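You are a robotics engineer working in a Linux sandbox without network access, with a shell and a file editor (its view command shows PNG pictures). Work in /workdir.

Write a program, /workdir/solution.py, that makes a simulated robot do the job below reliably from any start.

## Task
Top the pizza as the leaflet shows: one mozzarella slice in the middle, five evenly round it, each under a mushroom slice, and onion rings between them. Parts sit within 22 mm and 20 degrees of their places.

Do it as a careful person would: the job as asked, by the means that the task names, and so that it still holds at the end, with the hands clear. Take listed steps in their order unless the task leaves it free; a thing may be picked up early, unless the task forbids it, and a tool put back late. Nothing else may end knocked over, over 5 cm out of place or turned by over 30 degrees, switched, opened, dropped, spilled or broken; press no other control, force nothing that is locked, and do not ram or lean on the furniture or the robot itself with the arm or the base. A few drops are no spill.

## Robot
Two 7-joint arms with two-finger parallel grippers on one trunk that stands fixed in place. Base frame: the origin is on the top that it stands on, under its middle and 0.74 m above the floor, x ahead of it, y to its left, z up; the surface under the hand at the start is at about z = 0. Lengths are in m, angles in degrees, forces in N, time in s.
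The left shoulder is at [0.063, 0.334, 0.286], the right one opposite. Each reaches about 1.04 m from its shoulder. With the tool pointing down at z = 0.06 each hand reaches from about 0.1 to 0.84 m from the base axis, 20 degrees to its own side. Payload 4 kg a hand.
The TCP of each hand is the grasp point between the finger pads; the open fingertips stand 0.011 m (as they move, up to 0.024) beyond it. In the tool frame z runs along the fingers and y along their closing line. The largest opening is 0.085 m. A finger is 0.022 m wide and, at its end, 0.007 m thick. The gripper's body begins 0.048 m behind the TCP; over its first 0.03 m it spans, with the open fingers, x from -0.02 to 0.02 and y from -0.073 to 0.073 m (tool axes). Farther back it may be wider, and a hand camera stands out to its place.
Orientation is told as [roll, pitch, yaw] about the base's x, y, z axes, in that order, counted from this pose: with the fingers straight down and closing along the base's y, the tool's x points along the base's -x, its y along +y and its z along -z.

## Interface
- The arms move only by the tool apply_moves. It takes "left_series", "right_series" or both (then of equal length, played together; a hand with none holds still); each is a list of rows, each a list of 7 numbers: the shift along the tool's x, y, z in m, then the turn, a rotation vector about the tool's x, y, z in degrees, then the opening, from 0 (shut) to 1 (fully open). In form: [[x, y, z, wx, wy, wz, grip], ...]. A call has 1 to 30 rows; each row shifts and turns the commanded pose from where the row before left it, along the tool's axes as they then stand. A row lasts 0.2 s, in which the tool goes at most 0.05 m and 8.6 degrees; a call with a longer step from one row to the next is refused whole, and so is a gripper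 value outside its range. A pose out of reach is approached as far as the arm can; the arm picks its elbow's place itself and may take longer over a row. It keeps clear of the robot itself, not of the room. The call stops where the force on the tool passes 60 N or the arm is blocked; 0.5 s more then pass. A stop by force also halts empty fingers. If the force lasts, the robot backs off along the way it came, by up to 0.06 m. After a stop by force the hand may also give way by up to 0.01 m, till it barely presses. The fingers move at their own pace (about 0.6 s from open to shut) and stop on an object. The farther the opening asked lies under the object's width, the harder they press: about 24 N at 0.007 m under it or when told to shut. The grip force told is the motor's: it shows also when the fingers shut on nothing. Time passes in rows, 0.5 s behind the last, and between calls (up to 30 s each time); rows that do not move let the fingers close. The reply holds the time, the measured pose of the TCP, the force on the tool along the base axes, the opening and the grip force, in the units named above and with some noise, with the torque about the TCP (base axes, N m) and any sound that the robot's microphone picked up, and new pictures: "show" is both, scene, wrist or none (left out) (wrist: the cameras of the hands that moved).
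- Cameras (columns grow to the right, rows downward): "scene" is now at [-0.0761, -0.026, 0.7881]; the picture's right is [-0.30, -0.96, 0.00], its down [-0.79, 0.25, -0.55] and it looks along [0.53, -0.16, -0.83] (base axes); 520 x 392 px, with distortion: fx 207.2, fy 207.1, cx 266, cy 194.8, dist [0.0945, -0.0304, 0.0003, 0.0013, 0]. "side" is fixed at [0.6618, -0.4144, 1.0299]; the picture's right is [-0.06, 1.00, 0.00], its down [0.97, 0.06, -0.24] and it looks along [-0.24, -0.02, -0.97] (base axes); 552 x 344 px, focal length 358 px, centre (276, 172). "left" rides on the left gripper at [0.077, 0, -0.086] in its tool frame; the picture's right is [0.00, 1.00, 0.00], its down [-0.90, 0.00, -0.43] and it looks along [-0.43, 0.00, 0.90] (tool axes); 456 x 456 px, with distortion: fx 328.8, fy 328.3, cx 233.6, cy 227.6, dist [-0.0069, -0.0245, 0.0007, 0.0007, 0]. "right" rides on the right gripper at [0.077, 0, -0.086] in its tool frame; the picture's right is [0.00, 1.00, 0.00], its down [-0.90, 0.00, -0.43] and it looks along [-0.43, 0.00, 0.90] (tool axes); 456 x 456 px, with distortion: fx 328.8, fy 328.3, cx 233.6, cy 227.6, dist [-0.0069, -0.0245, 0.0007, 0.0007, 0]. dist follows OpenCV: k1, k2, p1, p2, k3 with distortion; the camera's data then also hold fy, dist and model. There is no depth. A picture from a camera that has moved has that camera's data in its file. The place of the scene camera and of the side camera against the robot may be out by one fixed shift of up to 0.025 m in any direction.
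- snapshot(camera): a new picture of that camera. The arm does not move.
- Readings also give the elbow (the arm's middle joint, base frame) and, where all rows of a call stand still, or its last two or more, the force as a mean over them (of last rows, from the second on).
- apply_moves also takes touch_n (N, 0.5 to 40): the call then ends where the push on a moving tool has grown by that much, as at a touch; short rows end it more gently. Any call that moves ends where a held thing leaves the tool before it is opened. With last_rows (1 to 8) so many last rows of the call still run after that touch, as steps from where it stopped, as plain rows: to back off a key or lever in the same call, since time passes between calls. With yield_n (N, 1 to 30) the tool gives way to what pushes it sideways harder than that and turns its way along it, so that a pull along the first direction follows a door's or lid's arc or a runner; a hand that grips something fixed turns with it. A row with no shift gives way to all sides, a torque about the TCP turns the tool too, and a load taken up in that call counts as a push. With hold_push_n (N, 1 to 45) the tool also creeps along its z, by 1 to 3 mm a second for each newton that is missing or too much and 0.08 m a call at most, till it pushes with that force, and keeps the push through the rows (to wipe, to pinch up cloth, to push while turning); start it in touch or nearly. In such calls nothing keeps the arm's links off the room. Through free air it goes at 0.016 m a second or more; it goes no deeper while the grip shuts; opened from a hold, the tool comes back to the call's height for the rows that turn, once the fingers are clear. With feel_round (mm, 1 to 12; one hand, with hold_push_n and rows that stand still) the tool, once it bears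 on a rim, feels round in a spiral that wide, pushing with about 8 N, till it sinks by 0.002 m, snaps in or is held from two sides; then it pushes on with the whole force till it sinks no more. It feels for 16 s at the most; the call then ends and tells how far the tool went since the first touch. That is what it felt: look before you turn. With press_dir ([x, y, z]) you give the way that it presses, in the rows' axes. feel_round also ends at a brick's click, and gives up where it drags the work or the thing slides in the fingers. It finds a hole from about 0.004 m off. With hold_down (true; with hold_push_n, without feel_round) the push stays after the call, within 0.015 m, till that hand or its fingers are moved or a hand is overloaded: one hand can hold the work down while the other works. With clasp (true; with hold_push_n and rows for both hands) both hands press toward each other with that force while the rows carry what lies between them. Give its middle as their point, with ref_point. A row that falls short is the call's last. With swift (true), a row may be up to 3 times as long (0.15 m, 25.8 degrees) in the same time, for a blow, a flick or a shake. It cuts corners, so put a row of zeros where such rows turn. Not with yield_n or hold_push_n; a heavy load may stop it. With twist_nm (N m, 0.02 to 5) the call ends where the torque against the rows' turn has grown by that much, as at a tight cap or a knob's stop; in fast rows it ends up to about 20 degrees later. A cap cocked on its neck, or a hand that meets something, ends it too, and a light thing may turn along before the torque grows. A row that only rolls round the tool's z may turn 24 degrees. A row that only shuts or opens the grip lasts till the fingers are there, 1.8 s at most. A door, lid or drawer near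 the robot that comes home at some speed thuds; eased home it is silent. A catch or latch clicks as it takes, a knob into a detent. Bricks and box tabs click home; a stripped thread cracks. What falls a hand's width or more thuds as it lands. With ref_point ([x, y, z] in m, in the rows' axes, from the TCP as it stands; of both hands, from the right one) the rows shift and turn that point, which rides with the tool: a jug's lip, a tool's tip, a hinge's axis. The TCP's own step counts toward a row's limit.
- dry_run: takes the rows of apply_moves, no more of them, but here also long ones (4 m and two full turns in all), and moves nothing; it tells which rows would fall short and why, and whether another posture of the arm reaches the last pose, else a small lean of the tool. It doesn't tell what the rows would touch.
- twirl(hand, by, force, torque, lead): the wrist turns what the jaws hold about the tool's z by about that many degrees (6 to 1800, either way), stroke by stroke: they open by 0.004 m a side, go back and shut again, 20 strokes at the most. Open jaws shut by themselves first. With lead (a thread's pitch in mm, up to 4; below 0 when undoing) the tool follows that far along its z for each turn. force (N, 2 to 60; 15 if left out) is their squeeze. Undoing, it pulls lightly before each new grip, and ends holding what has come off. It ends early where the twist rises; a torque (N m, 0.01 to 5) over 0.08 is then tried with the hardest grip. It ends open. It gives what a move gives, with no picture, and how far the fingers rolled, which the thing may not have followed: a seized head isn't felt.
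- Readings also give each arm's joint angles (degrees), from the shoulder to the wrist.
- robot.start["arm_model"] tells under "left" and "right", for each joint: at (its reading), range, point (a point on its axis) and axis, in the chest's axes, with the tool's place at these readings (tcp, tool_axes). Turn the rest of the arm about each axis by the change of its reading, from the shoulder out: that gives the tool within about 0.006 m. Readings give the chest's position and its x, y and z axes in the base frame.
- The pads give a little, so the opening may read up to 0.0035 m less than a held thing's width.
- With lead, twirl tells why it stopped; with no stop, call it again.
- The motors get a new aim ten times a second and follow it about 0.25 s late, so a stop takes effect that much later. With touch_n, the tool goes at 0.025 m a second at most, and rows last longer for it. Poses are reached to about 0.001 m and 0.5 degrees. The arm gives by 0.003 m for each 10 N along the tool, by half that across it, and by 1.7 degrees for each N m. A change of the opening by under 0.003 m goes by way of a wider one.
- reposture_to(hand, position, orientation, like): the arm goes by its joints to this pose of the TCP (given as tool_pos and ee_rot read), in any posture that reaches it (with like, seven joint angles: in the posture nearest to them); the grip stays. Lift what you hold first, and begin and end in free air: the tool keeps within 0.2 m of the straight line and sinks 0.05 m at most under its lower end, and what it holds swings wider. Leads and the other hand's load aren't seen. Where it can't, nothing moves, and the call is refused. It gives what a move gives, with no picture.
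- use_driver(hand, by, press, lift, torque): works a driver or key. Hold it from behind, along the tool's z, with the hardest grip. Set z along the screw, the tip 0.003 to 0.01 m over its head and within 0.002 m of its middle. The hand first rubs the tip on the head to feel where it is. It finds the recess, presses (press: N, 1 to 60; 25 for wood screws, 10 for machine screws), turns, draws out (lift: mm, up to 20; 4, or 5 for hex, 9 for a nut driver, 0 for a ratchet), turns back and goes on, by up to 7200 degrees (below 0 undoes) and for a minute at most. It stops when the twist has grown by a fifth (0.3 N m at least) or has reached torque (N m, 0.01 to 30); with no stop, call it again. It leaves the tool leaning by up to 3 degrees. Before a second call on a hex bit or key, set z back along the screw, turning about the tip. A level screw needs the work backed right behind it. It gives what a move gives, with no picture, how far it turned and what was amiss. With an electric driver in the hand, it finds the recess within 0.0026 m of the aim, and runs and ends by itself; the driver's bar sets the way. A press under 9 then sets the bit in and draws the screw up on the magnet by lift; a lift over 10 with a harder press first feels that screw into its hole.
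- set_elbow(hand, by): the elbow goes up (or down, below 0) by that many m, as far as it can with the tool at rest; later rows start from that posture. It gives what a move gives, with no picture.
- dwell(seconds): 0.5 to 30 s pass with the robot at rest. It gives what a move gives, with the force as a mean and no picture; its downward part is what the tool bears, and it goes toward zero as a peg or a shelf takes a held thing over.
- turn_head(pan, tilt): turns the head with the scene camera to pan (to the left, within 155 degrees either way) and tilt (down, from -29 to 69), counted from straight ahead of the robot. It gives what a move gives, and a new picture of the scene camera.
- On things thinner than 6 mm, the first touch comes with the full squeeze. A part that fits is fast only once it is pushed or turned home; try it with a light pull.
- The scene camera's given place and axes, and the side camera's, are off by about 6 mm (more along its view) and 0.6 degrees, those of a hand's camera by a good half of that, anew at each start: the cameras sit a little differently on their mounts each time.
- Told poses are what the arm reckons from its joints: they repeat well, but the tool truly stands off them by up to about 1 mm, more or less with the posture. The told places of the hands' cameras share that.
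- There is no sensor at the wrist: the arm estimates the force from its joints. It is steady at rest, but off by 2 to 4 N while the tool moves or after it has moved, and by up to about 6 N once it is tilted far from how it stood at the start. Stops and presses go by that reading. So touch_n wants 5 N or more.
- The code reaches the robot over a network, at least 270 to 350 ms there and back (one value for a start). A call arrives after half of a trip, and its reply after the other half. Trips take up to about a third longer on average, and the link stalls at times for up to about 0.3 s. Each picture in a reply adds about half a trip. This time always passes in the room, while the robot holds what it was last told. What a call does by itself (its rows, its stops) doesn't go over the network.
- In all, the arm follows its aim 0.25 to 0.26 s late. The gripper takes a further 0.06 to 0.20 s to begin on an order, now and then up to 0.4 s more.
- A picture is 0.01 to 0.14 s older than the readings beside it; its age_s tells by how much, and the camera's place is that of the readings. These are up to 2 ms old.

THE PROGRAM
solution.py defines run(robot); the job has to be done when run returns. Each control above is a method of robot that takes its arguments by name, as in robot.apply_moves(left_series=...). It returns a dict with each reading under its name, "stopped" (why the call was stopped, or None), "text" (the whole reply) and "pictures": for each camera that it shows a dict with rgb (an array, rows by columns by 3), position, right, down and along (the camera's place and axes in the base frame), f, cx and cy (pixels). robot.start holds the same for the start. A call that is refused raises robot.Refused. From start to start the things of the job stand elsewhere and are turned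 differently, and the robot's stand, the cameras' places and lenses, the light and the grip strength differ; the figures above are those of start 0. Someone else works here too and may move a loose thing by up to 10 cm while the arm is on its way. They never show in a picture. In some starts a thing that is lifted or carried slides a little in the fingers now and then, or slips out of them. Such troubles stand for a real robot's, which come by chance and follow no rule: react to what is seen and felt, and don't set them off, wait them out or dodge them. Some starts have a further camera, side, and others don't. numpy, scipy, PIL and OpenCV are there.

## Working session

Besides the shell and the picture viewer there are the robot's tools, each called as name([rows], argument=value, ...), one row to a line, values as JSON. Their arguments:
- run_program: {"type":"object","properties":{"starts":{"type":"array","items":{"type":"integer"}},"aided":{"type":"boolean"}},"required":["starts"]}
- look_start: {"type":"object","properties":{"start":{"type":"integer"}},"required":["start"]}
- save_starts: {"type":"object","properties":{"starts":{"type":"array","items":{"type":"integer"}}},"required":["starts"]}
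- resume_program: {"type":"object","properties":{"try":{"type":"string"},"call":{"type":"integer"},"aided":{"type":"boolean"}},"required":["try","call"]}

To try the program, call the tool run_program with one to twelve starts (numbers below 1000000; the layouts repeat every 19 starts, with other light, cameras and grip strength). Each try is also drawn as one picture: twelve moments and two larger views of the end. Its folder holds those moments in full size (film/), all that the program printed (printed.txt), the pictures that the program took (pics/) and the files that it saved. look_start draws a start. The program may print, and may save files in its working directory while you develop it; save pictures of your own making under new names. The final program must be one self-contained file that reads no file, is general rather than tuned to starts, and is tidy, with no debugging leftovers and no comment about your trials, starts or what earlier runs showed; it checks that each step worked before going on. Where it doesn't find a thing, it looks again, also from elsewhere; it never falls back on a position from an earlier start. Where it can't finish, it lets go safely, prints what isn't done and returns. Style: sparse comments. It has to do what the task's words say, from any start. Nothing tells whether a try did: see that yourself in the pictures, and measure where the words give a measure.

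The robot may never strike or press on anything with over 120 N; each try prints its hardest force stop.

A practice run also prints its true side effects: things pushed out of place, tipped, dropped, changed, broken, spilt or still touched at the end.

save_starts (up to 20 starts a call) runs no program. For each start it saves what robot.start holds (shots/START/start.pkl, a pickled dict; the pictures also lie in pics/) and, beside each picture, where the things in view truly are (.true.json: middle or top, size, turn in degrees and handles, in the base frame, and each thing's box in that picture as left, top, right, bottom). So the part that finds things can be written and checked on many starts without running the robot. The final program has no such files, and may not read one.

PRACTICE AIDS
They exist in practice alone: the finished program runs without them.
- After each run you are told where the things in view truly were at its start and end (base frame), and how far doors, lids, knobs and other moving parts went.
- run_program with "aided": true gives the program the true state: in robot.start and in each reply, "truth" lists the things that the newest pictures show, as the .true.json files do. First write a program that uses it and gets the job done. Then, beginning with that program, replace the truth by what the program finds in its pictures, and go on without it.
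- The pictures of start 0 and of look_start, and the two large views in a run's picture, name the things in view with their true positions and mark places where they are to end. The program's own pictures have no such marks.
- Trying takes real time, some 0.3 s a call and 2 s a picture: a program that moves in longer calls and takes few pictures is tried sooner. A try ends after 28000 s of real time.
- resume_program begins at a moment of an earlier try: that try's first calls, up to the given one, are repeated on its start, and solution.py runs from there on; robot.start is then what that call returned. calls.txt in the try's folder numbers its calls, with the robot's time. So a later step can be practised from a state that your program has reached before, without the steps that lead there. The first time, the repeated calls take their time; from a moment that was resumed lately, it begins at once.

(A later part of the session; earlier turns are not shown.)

View /workdir/dev/m0.jpg

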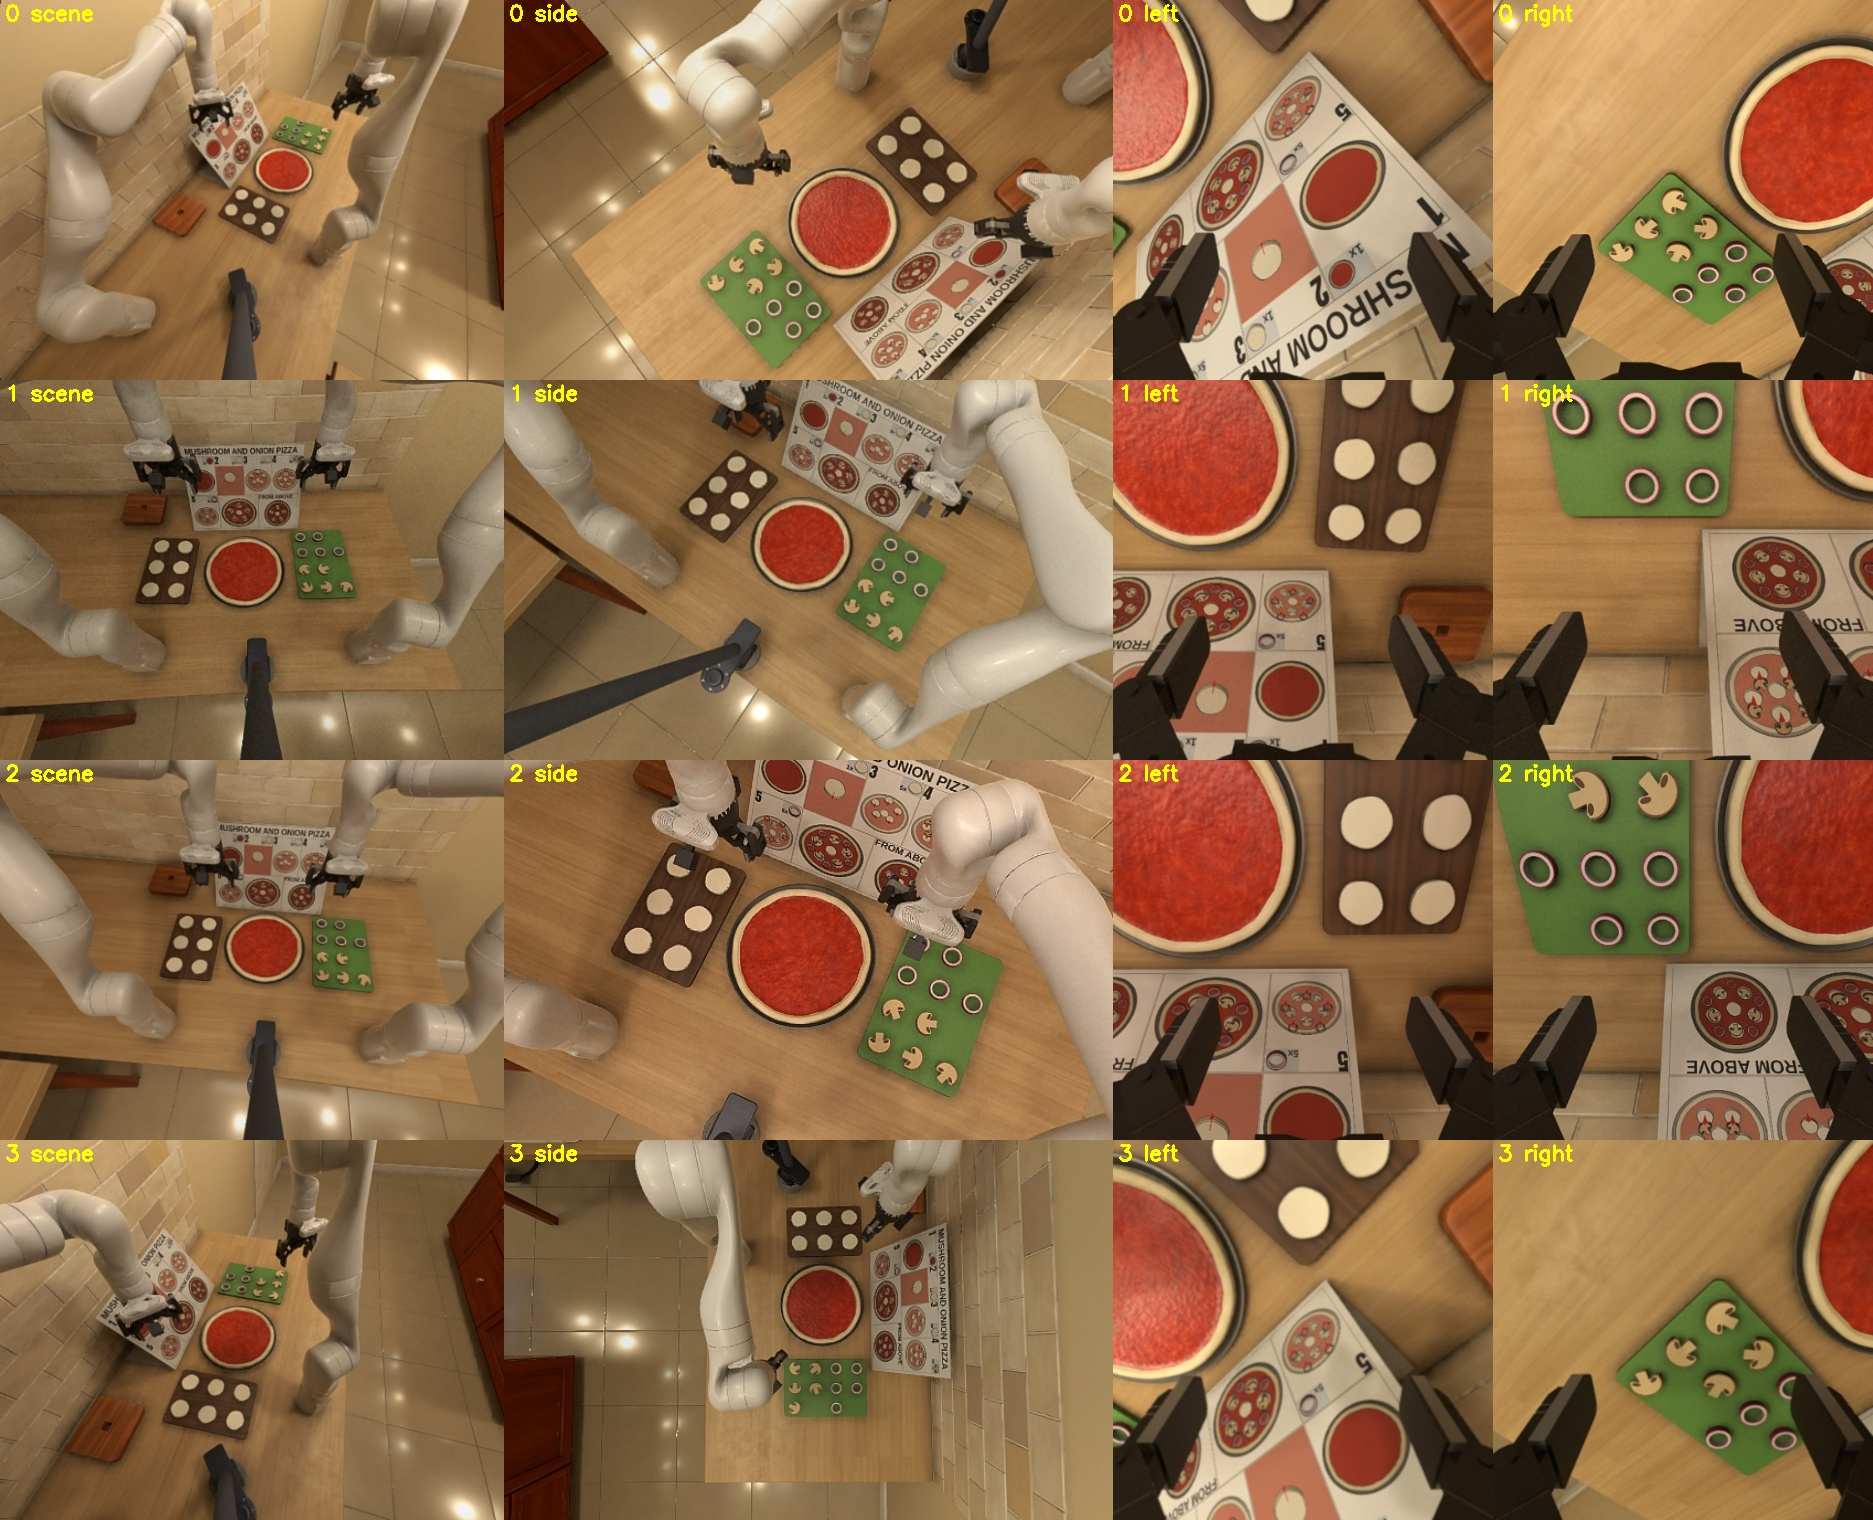

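View /workdir/dev/m4.jpg

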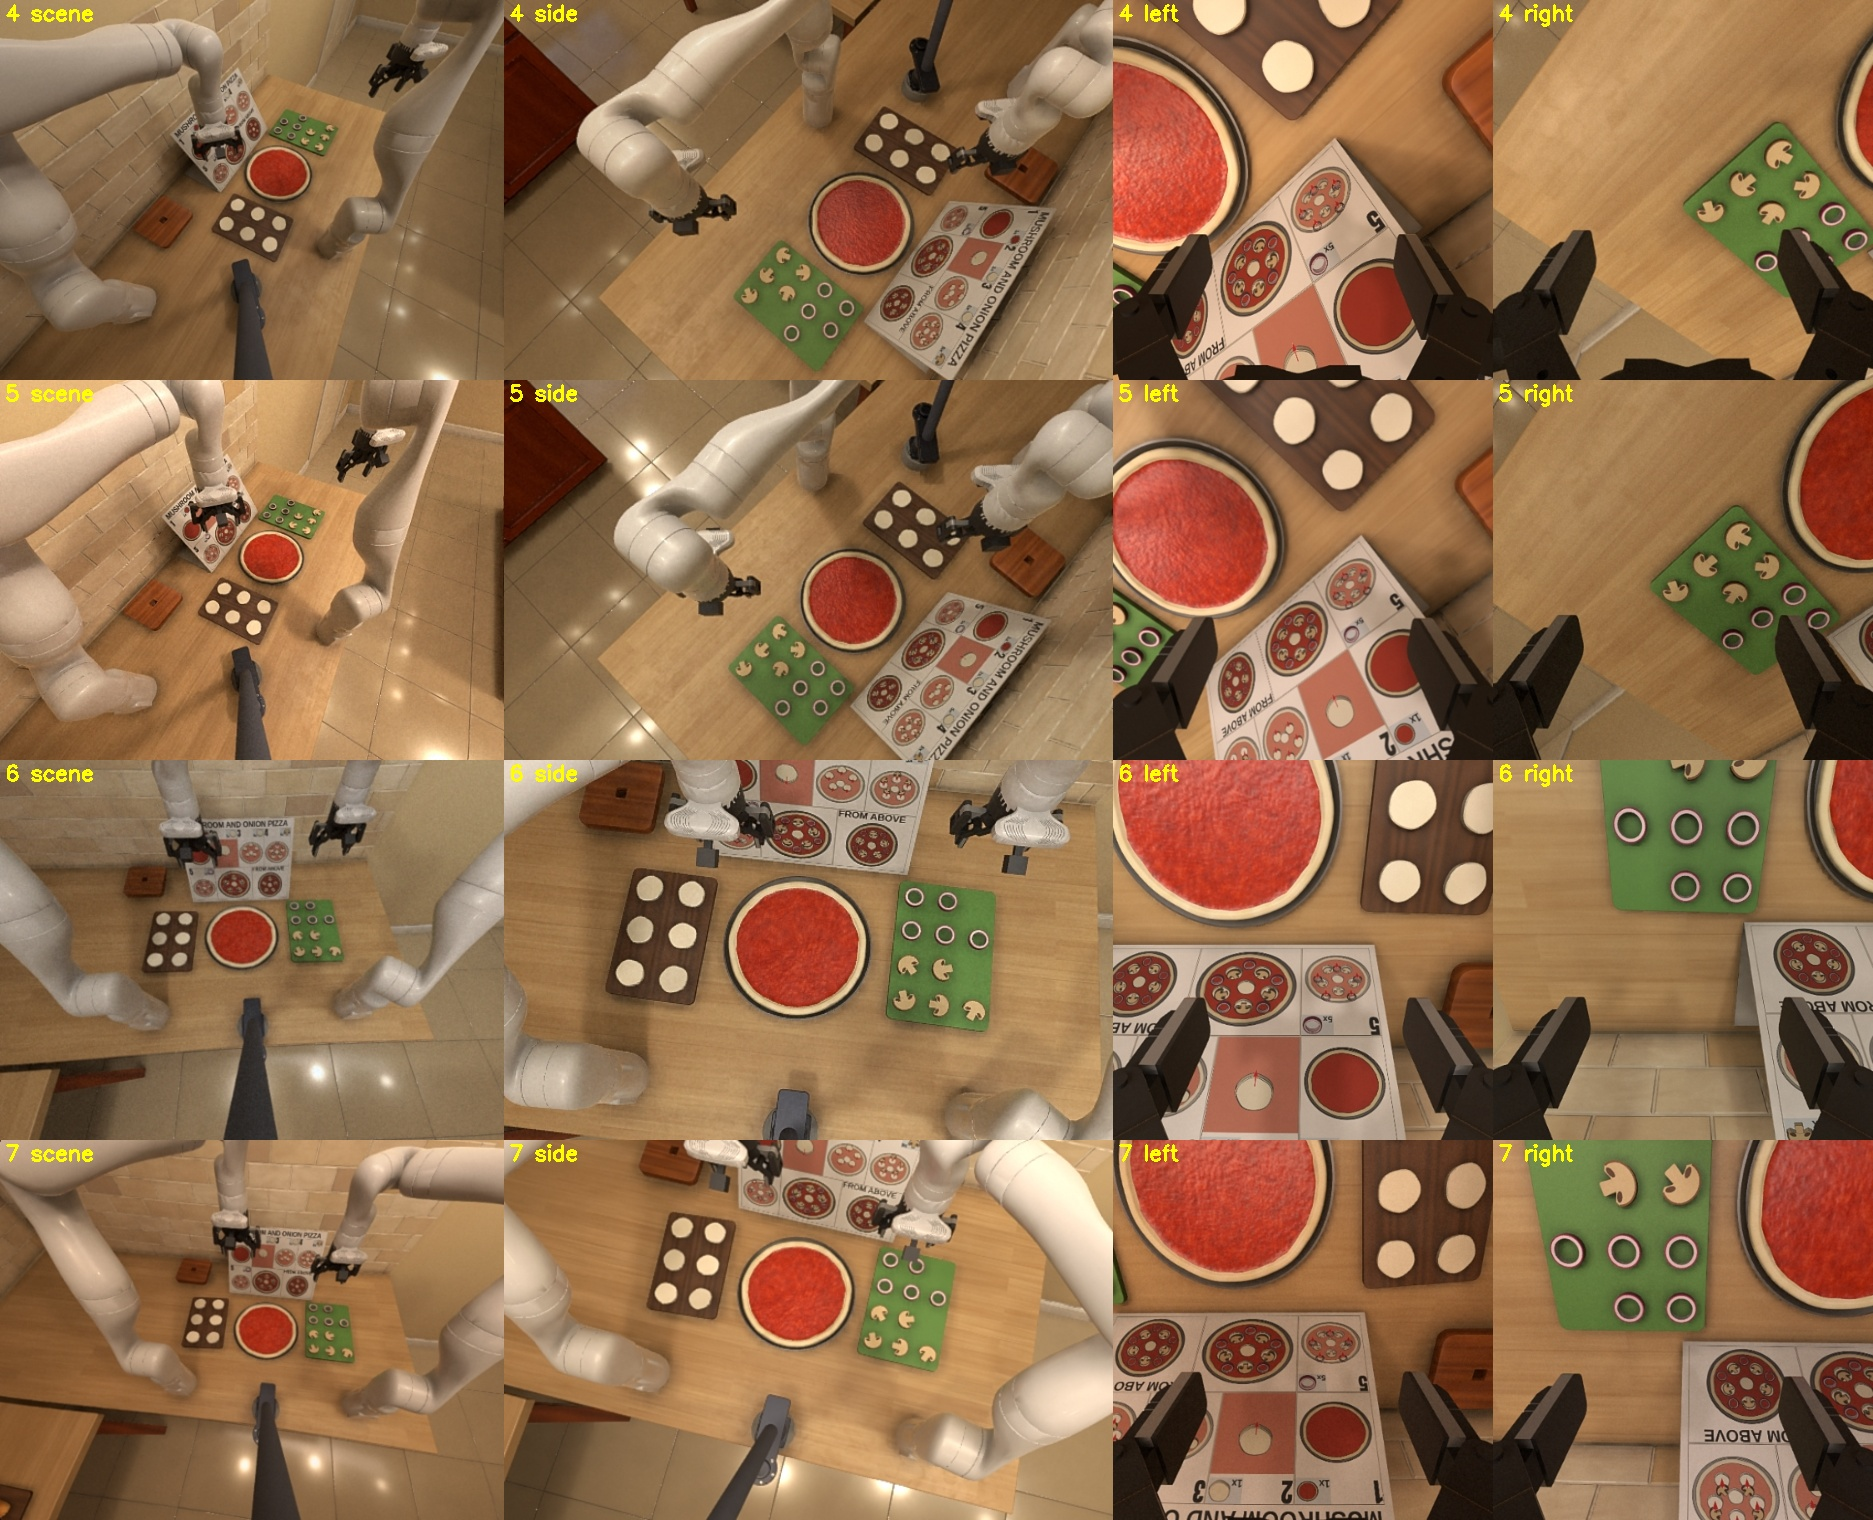

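```bash
cd /workdir; cat > dev/mont2.py <<'E'
import pickle,cv2,numpy as np,json
def load(s): return pickle.load(open(f'/workdir/shots/{s}/start.pkl','rb'))
ims=[]
for s in range(8,19):
    d=load(s)
    im=d['pictures']['scene']['rgb'][:,:,::-1].copy()
    im=cv2.resize(im,(468,353))
    cv2.putText(im,f'{s}',(5,20),0,0.7,(0,255,255),2)
    ims.append(im)
ims.append(ims[0]*0)
cv2.imwrite('/workdir/dev/m.jpg',np.vstack([np.hstack(ims[i:i+4]) for i in range(0,12,4)]))
E
python3 dev/mont2.py
```

```text
(no output)
```

View /workdir/dev/m.jpg

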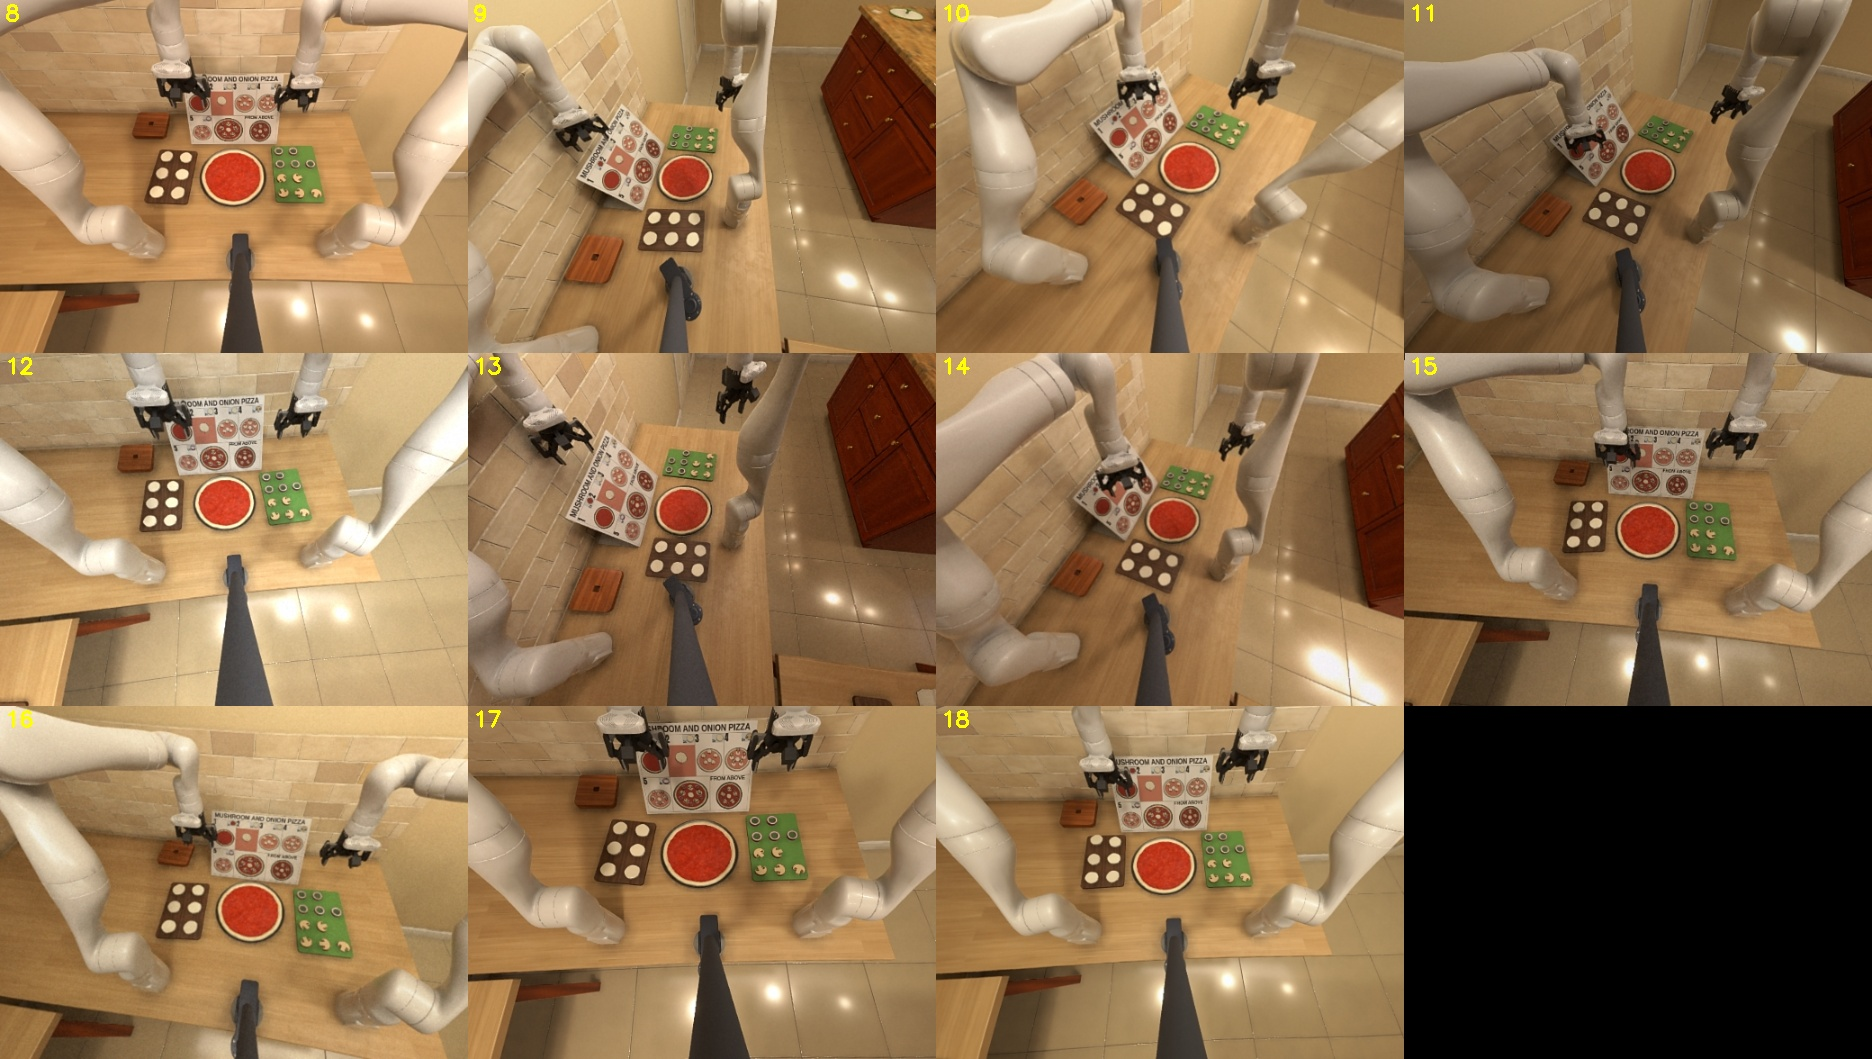

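look_start(start=6)

```text
clock: 0.0
left_tool_pos: [0.4376, 0.1397, 0.2997]
left_ee_rot: [0.0, 0.1, 0.1]
left_force: [0.0, 0.0, 0.0]
left_ft_torque: [0.0, 0.0, 0.0]
left_width: 0.0853
left_gripper_force: 0.1
left_joint angles: [-1.6, 21.0, -40.1, 87.2, 13.7, 76.8, 140.1]
left_elbow: [0.207, 0.341, 0.68]
right_tool_pos: [0.4764, -0.262, 0.2935]
right_ee_rot: [0.0, 0.0, 0.0]
right_force: [0.0, 0.0, 0.0]
right_ft_torque: [0.0, 0.0, 0.0]
right_width: 0.0853
right_gripper_force: 0.0
right_joint angles: [-36.0, 37.0, -79.2, 87.9, 36.4, 85.2, 135.8]
right_elbow: [0.255, -0.4851, 0.6253]
chest position: [0.0001, 0.0002, 0.2859]
chest axes: [[1.0, 0.0004, 0.0], [-0.0004, 1.0, 0.0], [0.0, 0.0, 1.0]]
head pan, tilt: [-3.0, 63.5]
pictures: runs/002_start6/pics/000_scene.png, runs/002_start6/pics/000_right.png, runs/002_start6/pics/000_left.png, runs/002_start6/pics/000_side.png
```

View /workdir/runs/002_start6/pics/000_side.png

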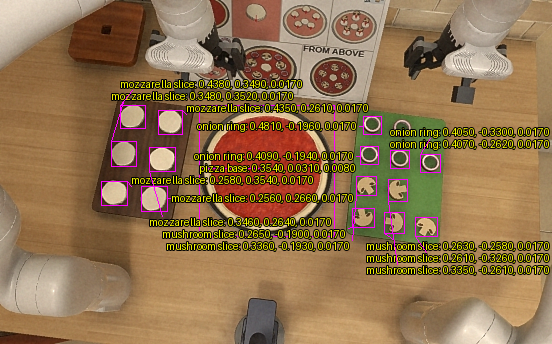

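```bash
cd /workdir; cat > dev/lib0.py <<'E'
import numpy as np, pickle, cv2, math
from scipy.spatial.transform import Rotation as Rot
R0=np.diag([-1.,1.,-1.])
def rot(yaw=0,pitch=0,roll=0):
    return Rot.from_euler('xyz',[roll,pitch,yaw],degrees=True).as_matrix()@R0
class Arm:
    def __init__(s,robot,side):
        s.r=robot;s.side=side;s.grip=1.0;s.read(robot.start)
    def read(s,rep):
        s.rep=rep
        s.p=np.array(rep[s.side+'_tool_pos']);e=rep[s.side+'_ee_rot'];s.R=rot(e[2],e[1],e[0])
    def rows(s,p,R,grip=None,step=0.04,ang=8):
        if grip is not None: s.grip=grip
        p=np.array(p,float)
        rv=Rot.from_matrix(s.R.T@R).as_rotvec(degrees=True)
        n=max(1,int(np.ceil(max(np.linalg.norm(p-s.p)/step,np.linalg.norm(rv)/ang))))
        out=[];Rc=s.R
        for i in range(n):
            out.append([*map(float,Rc.T@(p-s.p)/n),*map(float,rv/n),s.grip])
            Rc=Rc@Rot.from_rotvec(rv/n,degrees=True).as_matrix()
        return out
    def go(s,p,R,grip=None,step=0.04,ang=8,**k):
        rows=s.rows(p,R,grip,step,ang)
        while rows:
            rep=s.r.apply_moves(**{s.side+'_series':rows[:30]},**k);rows=rows[30:]
            s.read(rep)
            if rep['stopped']: print('STOP',rep['stopped']);break
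        return rep
    def hold(s,grip,n=1,**k):
        s.grip=grip
        rep=s.r.apply_moves(**{s.side+'_series':[[0,0,0,0,0,0,grip]]*n},**k);s.read(rep);return rep
    def pr(s,tag=''):
        r=s.rep;d=s.side
        print(tag,r['clock'],r[d+'_tool_pos'],r[d+'_ee_rot'],'F',r[d+'_force'],'w',r[d+'_width'],'gf',r[d+'_gripper_force'],'q',r[d+'_joint angles'])
E
cat dev/lib0.py - > solution.py <<'E'
def run(robot):
    L=Arm(robot,'left');R=Arm(robot,'right')
    L.go([0.35,0.4,0.3],rot())
    pics=[]
    for p,o in [([0.50,0.03,0.30],rot(0,-35)),([0.54,-0.08,0.20],rot(0,-30)),([0.55,0.04,0.20],rot(0,-30)),([0.58,-0.09,0.30],rot(0,-30)),([0.55,0.14,0.20],rot(0,-30)),([0.40,0.03,0.25],rot(0,0)),([0.40,0.03,0.25],rot(0,20)),([0.33,-0.25,0.15],rot(0,0))]:
        rep=R.go(p,o,show='wrist');R.pr()
        pics.append(rep['pictures']['right'])
    print(rep['text'])
    print(robot.dry_run(right_series=[[0.25,0,0.1,0,0,0,1]]))
    print(robot.dry_run(right_series=[[0.0,0,0.1,0,0,0,1]]))
    rep=robot.snapshot(camera='scene'); print({k:v for k,v in rep.items() if k!='pictures'})
    pickle.dump(pics,open('pics.pkl','wb'))
E
```

```text
(no output)
```

run_program(starts=[6])

```text
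start 6: the program ran to its end; ended at 24 s after 12 calls; force stops 0; side effects: none; picture: runs/003_start6/film.png
truly, at the start (base frame, m): pizza base middle [0.354, 0.031, 0.008], turned -93.0 degrees; mozzarella slice middle [0.258, 0.354, 0.017], turned 108.0 degrees; mozzarella slice middle [0.256, 0.266, 0.017], turned 175.0 degrees; mozzarella slice middle [0.348, 0.352, 0.017], turned -118.0 degrees; mozzarella slice middle [0.346, 0.264, 0.017], turned -51.0 degrees; mozzarella slice middle [0.438, 0.349, 0.017], turned 16.0 degrees; mozzarella slice middle [0.435, 0.261, 0.017], turned 83.0 degrees; mushroom slice middle [0.265, -0.19, 0.017], turned 109.0 degrees; mushroom slice middle [0.263, -0.258, 0.017], turned 176.0 degrees; mushroom slice middle [0.261, -0.326, 0.017], turned -117.0 degrees; mushroom slice middle [0.336, -0.193, 0.017], turned -50.0 degrees; mushroom slice middle [0.335, -0.261, 0.017], turned 17.0 degrees; onion ring middle [0.409, -0.194, 0.017], turned 109.0 degrees; onion ring middle [0.407, -0.262, 0.017], turned 176.0 degrees; onion ring middle [0.405, -0.33, 0.017], turned -117.0 degrees; onion ring middle [0.481, -0.196, 0.017], turned -50.0 degrees
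truly, at the end (base frame, m): pizza base middle [0.354, 0.031, 0.008], turned -93.0 degrees; mozzarella slice middle [0.258, 0.354, 0.017], turned 108.0 degrees; mozzarella slice middle [0.256, 0.266, 0.017], turned 175.0 degrees; mozzarella slice middle [0.348, 0.352, 0.017], turned -118.0 degrees; mozzarella slice middle [0.346, 0.264, 0.017], turned -51.0 degrees; mozzarella slice middle [0.438, 0.349, 0.017], turned 16.0 degrees; mozzarella slice middle [0.435, 0.261, 0.017], turned 83.0 degrees; mushroom slice middle [0.265, -0.19, 0.017], turned 109.0 degrees; mushroom slice middle [0.263, -0.258, 0.017], turned 176.0 degrees; mushroom slice middle [0.261, -0.326, 0.017], turned -117.0 degrees; mushroom slice middle [0.336, -0.193, 0.017], turned -50.0 degrees; mushroom slice middle [0.335, -0.261, 0.017], turned 17.0 degrees; onion ring middle [0.409, -0.194, 0.017], turned 109.0 degrees; onion ring middle [0.407, -0.262, 0.017], turned 176.0 degrees; onion ring middle [0.405, -0.33, 0.017], turned -117.0 degrees; onion ring middle [0.481, -0.196, 0.017], turned -50.0 degrees
 5.8 [0.4995, 0.0299, 0.2997] [0.0, -34.8, 0.0] F [0.1, -1.1, -0.9] w 0.0853 gf 0.0 q [18.0, 33.1, -57.9, 89.8, 65.4, 70.8, 88.2]
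 7.7 [0.5404, -0.0802, 0.2002] [0.0, -30.4, -0.1] F [-3.4, -1.2, -0.7] w 0.0853 gf 0.1 q [0.1, 36.3, -57.0, 105.2, 71.9, 54.2, 87.6]
 10.2 [0.5502, 0.0392, 0.2006] [0.1, -29.8, -0.1] F [-3.4, -0.7, -0.3] w 0.0853 gf 0.1 q [18.1, 44.7, -52.8, 87.2, 70.1, 64.2, 88.2]
 12.9 [0.5804, -0.0884, 0.3006] [0.1, -30.0, 0.0] F [-1.1, -0.9, -0.4] w 0.0853 gf 0.0 q [-5.5, 33.3, -63.4, 89.4, 59.6, 63.9, 108.4]
 16.1 [0.5498, 0.1396, 0.2001] [-0.3, -30.1, 0.1] F [-2.5, -0.6, 0.3] w 0.0853 gf 0.1 q [32.1, 52.8, -50.1, 68.7, 70.4, 72.3, 91.3]
 18.8 [0.4004, 0.0297, 0.2484] [0.1, 0.1, 0.3] F [0.1, -2.3, -0.3] w 0.0853 gf 0.1 q [12.1, 44.4, -68.4, 79.0, 40.8, 83.2, 101.5]
 20.5 [0.3995, 0.0298, 0.2504] [0.0, 19.9, -0.2] F [-0.5, -1.2, -1.2] w 0.0853 gf 0.0 q [12.7, 54.7, -69.0, 62.4, 31.0, 97.5, 110.0]
 23.0 [0.3307, -0.2509, 0.1499] [0.2, 0.0, 0.1] F [0.0, -0.5, -1.7] w 0.0853 gf 0.0 q [-41.5, 37.9, -84.2, 127.4, 46.0, 57.9, 110.2]
clock: 23.0
left_tool_pos: [0.35, 0.3999, 0.2999]
left_ee_rot: [-0.2, 0.1, 0.2]
left_force: [-0.3, 0.5, 0.6]
left_ft_torque: [-0.07, 0.01, 0.07]
left_width: 0.0853
left_gripper_force: 0.0
left_joint angles: [-89.4, 15.6, -90.6, 106.5, 16.0, 74.3, 174.2]
left_elbow: [0.0491, 0.4369, 0.6932]
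right_tool_pos: [0.3307, -0.2509, 0.1499]
right_ee_rot: [0.2, 0.0, 0.1]
right_force: [0.0, -0.5, -1.7]
right_ft_torque: [-0.02, 0.09, 0.07]
right_width: 0.0853
right_gripper_force: 0.0
right_joint angles: [-41.5, 37.9, -84.2, 127.4, 46.0, 57.9, 110.2]
right_elbow: [0.2421, -0.5059, 0.6218]
right joints allow a turn about the tool's z of: [340.0, -100.0]
chest position: [0.0001, 0.0002, 0.2859]
chest axes: [[1.0, -0.0001, 0.0], [0.0001, 1.0, 0.0], [0.0, 0.0, 1.0]]
head pan, tilt: [-3.0, 63.5]
{'stopped': None, 'text': 'right hand would fall short: row 1 (row 1: joint 4 at its end (1 is at the shoulder); short by 0.165 m and 0.0 degrees; no clear posture reaches the last pose from here)', 'right hand would fall short': 'row 1 (row 1: joint 4 at its end (1 is at the shoulder); short by 0.165 m and 0.0 degrees; no clear posture reaches the last pose from here)', 'pictures': {}}
{'stopped': None, 'text': 'every row is in reach', 'every row is in reach': '', 'pictures': {}}
{'stopped': None, 'text': 'taken', 'taken': ''}
```

```bash
cd /workdir; ls runs/003_start6 runs/003_start6/pics; cat runs/003_start6/calls.txt | cut -c1-200; python3 -c "
import pickle,cv2,numpy as np
P=pickle.load(open('runs/003_start6/pics.pkl','rb'))
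ims=[p['rgb'][::-1,::-1,::-1] for p in P]
cv2.imwrite('dev/m.jpg',np.vstack([np.hstack(ims[:4]),np.hstack(ims[4:])]),[1,92])
"
```

```text
runs/003_start6:
calls.txt
film
film.png
pics
pics.pkl
printed.txt
solution.py

runs/003_start6/pics:
000_left.json
000_left.png
000_right.json
000_right.png
000_scene.json
000_scene.png
000_side.json
000_side.png
002_right.json
002_right.png
004_right.json
004_right.png
005_right.json
005_right.png
006_right.json
006_right.png
008_right.json
008_right.png
009_right.json
009_right.png
011_right.json
011_right.png
012_right.json
012_right.png
015_scene.json
015_scene.png
1 3.4 s apply_moves
2 5.8 s apply_moves
3 7.7 s apply_moves
4 10.2 s apply_moves
5 12.9 s apply_moves
6 16.1 s apply_moves
7 18.8 s apply_moves
8 20.5 s apply_moves
9 23.0 s apply_moves
10 23.5 s dry_run
11 23.8 s dry_run
12 24.1 s snapshot
```

View /workdir/dev/m.jpg

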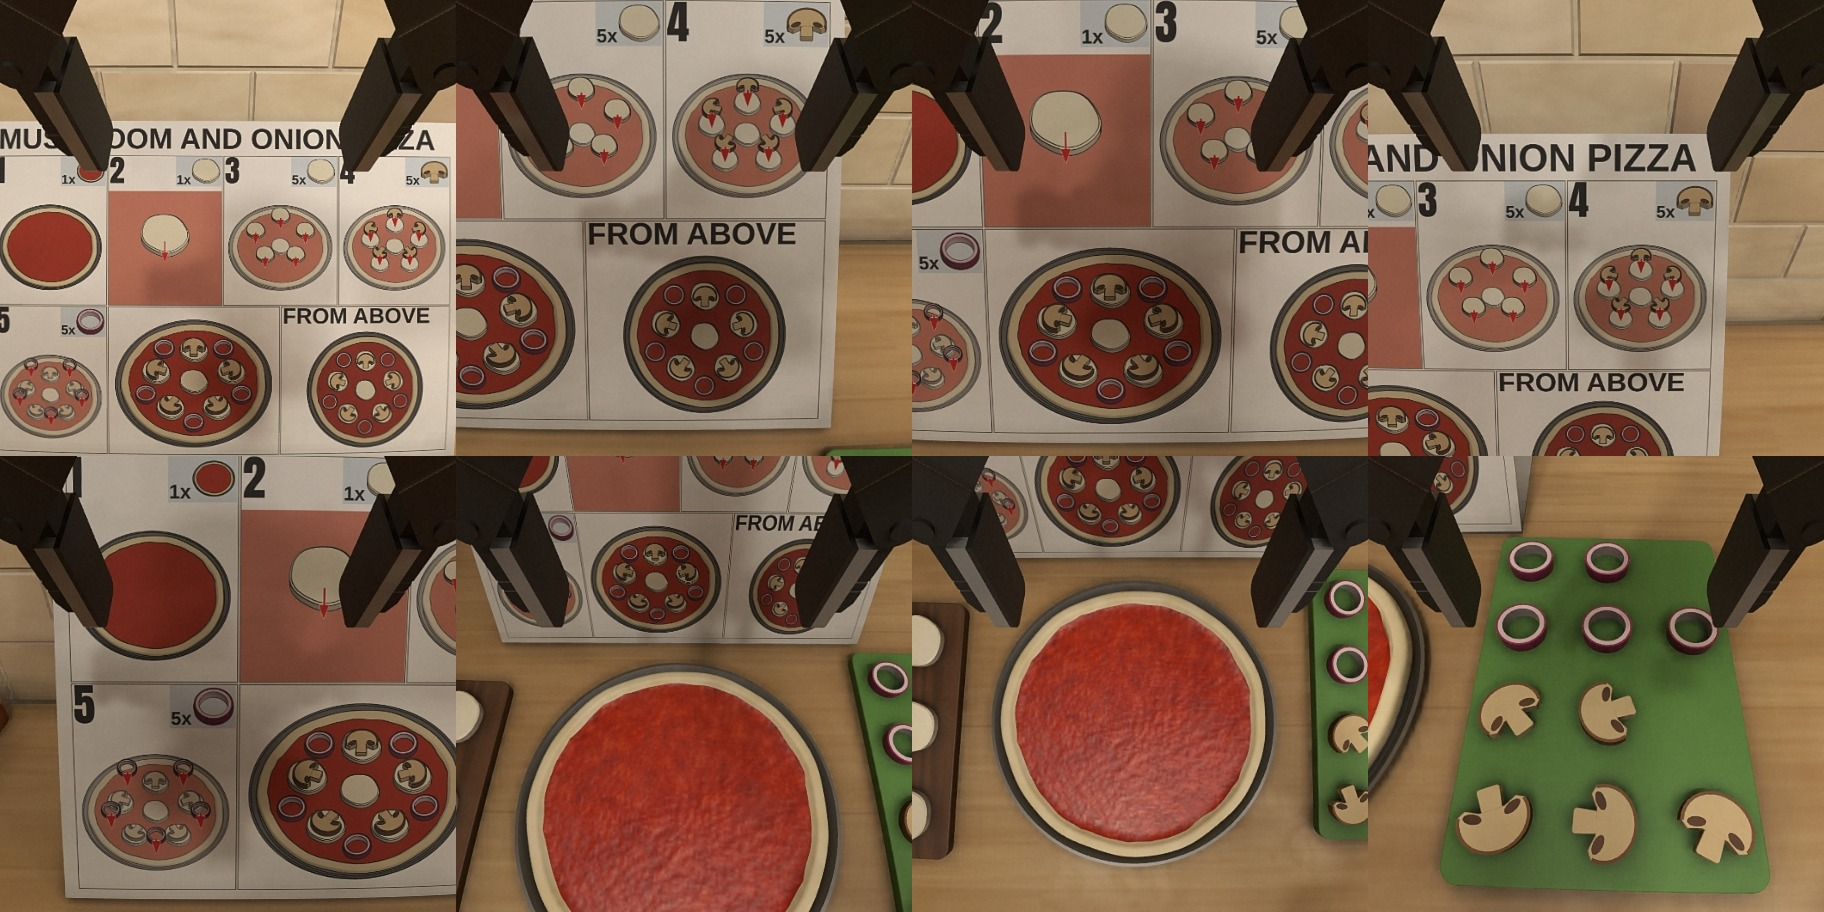

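```bash
cd /workdir; cat > dev/leaf.py <<'E'
import pickle,cv2,numpy as np
from scipy.optimize import minimize
P=pickle.load(open('runs/003_start6/pics.pkl','rb'))
def proj(p,X):
    d=X-p['position'];x=d@p['right'];y=d@p['down'];z=d@p['along'];x=x/z;y=y/z
    k1,k2,p1,p2,k3=p['dist'];r2=x*x+y*y;g=1+k1*r2+k2*r2*r2
    return p['f']*(x*g+2*p1*x*y+p2*(r2+2*x*x))+p['cx'],p['fy']*(y*g+p1*(r2+2*y*y)+2*p2*x*y)+p['cy']
def warp(p,q,U,V):
    x0,tilt,yaw=q;t=np.radians(tilt);a=np.radians(yaw)
    f=np.array([np.cos(a),np.sin(a),0]);u=np.array([np.sin(a),-np.cos(a),0]);v=f*np.cos(t)+np.array([0,0,np.sin(t)])
    X=np.array([x0,0.03,0])+U[...,None]*u+V[...,None]*v
    a,b=proj(p,X);return cv2.remap(p['rgb'],a.astype('f'),b.astype('f'),cv2.INTER_CUBIC)
U,V=np.meshgrid(np.arange(-0.02,0.16,0.001),np.arange(0.17,0.02,-0.001))
def cost(q):
    a=warp(P[0],q,U,V).mean(2);b=warp(P[1],q,U,V).mean(2)
    a=cv2.GaussianBlur(a,(0,0),1.5);b=cv2.GaussianBlur(b,(0,0),1.5)
    return -np.corrcoef(a.ravel(),b.ravel())[0,1]
best=min(((cost((x,t,0)),x,t) for x in np.arange(0.52,0.62,0.005) for t in range(45,80,3)))
r=minimize(lambda z:cost((z[0]/1000,z[1],z[2])),[best[1]*1000,best[2],0],method='Nelder-Mead',options=dict(initial_simplex=np.array([best[1]*1000,best[2],0])+np.vstack([np.zeros(3),3*np.eye(3)])));print(r.x,r.fun)
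q=(r.x[0]/1000,r.x[1],r.x[2])
U,V=np.meshgrid(np.arange(0.04,0.2,0.0002),np.arange(0.16,0.0,-0.0002))
a=warp(P[1],q,U,V)
U,V=np.meshgrid(np.arange(-0.24,0.24,0.0006),np.arange(0.4,-0.08,-0.0006))
b=warp(P[0],q,U,V)
a=np.clip(a*1.4,0,255).astype('u1')
cv2.imwrite('dev/m.png',np.hstack([a[:800,:800],b[:800,:800]])[:,:,::-1])
E
python3 dev/leaf.py
```

```text
[ 5.31128280e+02  5.99670239e+01 -5.63248912e-03] -0.8997970080755864
```

View /workdir/dev/m.png

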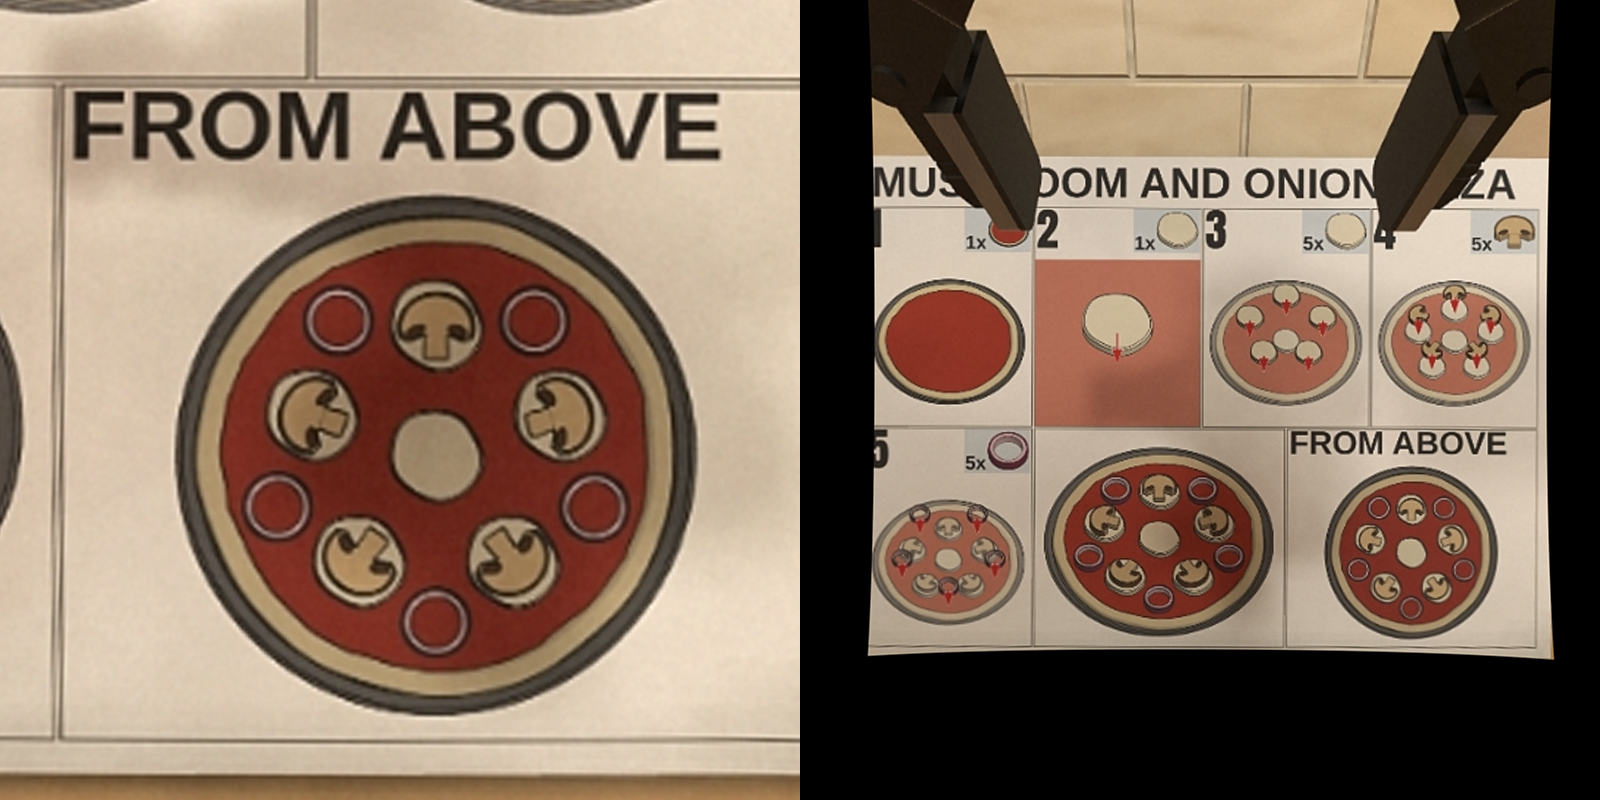

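```bash
cd /workdir; cat dev/lib0.py - > solution.py <<'E'
def run(robot):
    L=Arm(robot,'left');R=Arm(robot,'right')
    pics={}
    def keep(name,A,rep):
        p=rep['pictures'][A.side];p['tp']=A.p.copy();p['tR']=A.R.copy();p['w']=rep[A.side+'_width'];pics[name]=p
    # fingertip reach
    for w in (0.085,0.065,0.054,0.040,0.02):
        R.go([0.40,-0.43,0.035],rot(),w/0.085)
        R.hold(w/0.085,2)
        R.go([0.40,-0.43,0.005],rot(),step=0.001,touch_n=5);R.pr('touch %.3f'%w)
        R.go([0.40,-0.43,0.035],rot())
    R.go([0.40,-0.43,0.1],rot(),1.0)
    def pick(A,name,x,y,yaw,wopen,w0,z):
        A.go([x,y,0.09],rot(yaw),wopen/0.085)
        keep(name+'_hover',A,A.hold(A.grip,2,show='wrist'))
        A.go([x,y,z],rot(yaw),step=0.015)
        keep(name+'_down',A,A.hold(A.grip,2,show='wrist'));A.pr('down')
        w=w0
        for i in range(14):
            rep=A.hold(w/0.085,1);print(name,round(w,4),rep['clock'],rep[A.side+'_width'],rep[A.side+'_gripper_force'],rep[A.side+'_force'])
            if rep[A.side+'_gripper_force']>4:break
            w-=0.001
        keep(name+'_grip',A,A.hold(A.grip,2,show='wrist'));A.pr('grip')
        keep(name+'_lift',A,A.go([x,y,z+0.035],rot(yaw),step=0.015,show='wrist'));A.pr('lift')
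    def place(A,name,x,y,yaw,z,wopen):
        keep(name+'_over',A,A.go([x,y,z+0.035],rot(yaw),step=0.025,show='wrist'));A.pr('over')
        keep(name+'_set',A,A.go([x,y,z],rot(yaw),step=0.008,show='wrist'));A.pr('set')
        A.hold(wopen/0.085,1)
        keep(name+'_left',A,A.go([x,y,z+0.06],rot(yaw),step=0.02,show='wrist'));A.pr('left')
    pick(L,'moz',0.346,0.264,0,0.072,0.058,0.012+0.002+0.0206)
    place(L,'moz',0.354+0.075,0.031,0,0.012+0.002+0.0206,0.07)
    L.go([0.35,0.3,0.2],rot())
    pick(R,'mush',0.335,-0.261,17-90,0.06,0.049,0.012+0.002+0.0223)
    place(R,'mush',0.354+0.075,0.031,0,0.022+0.002+0.0223,0.06)
    pick(R,'oni',0.407,-0.262,0,0.055,0.044,0.012+0.002+0.0232)
    place(R,'oni',0.354-0.096,0.031,0,0.012+0.002+0.0232,0.052)
    keep('all',R,R.go([0.40,0.03,0.2],rot(0,20),show='wrist'))
    pickle.dump(pics,open('pics.pkl','wb'))
E
```

```text
(no output)
```

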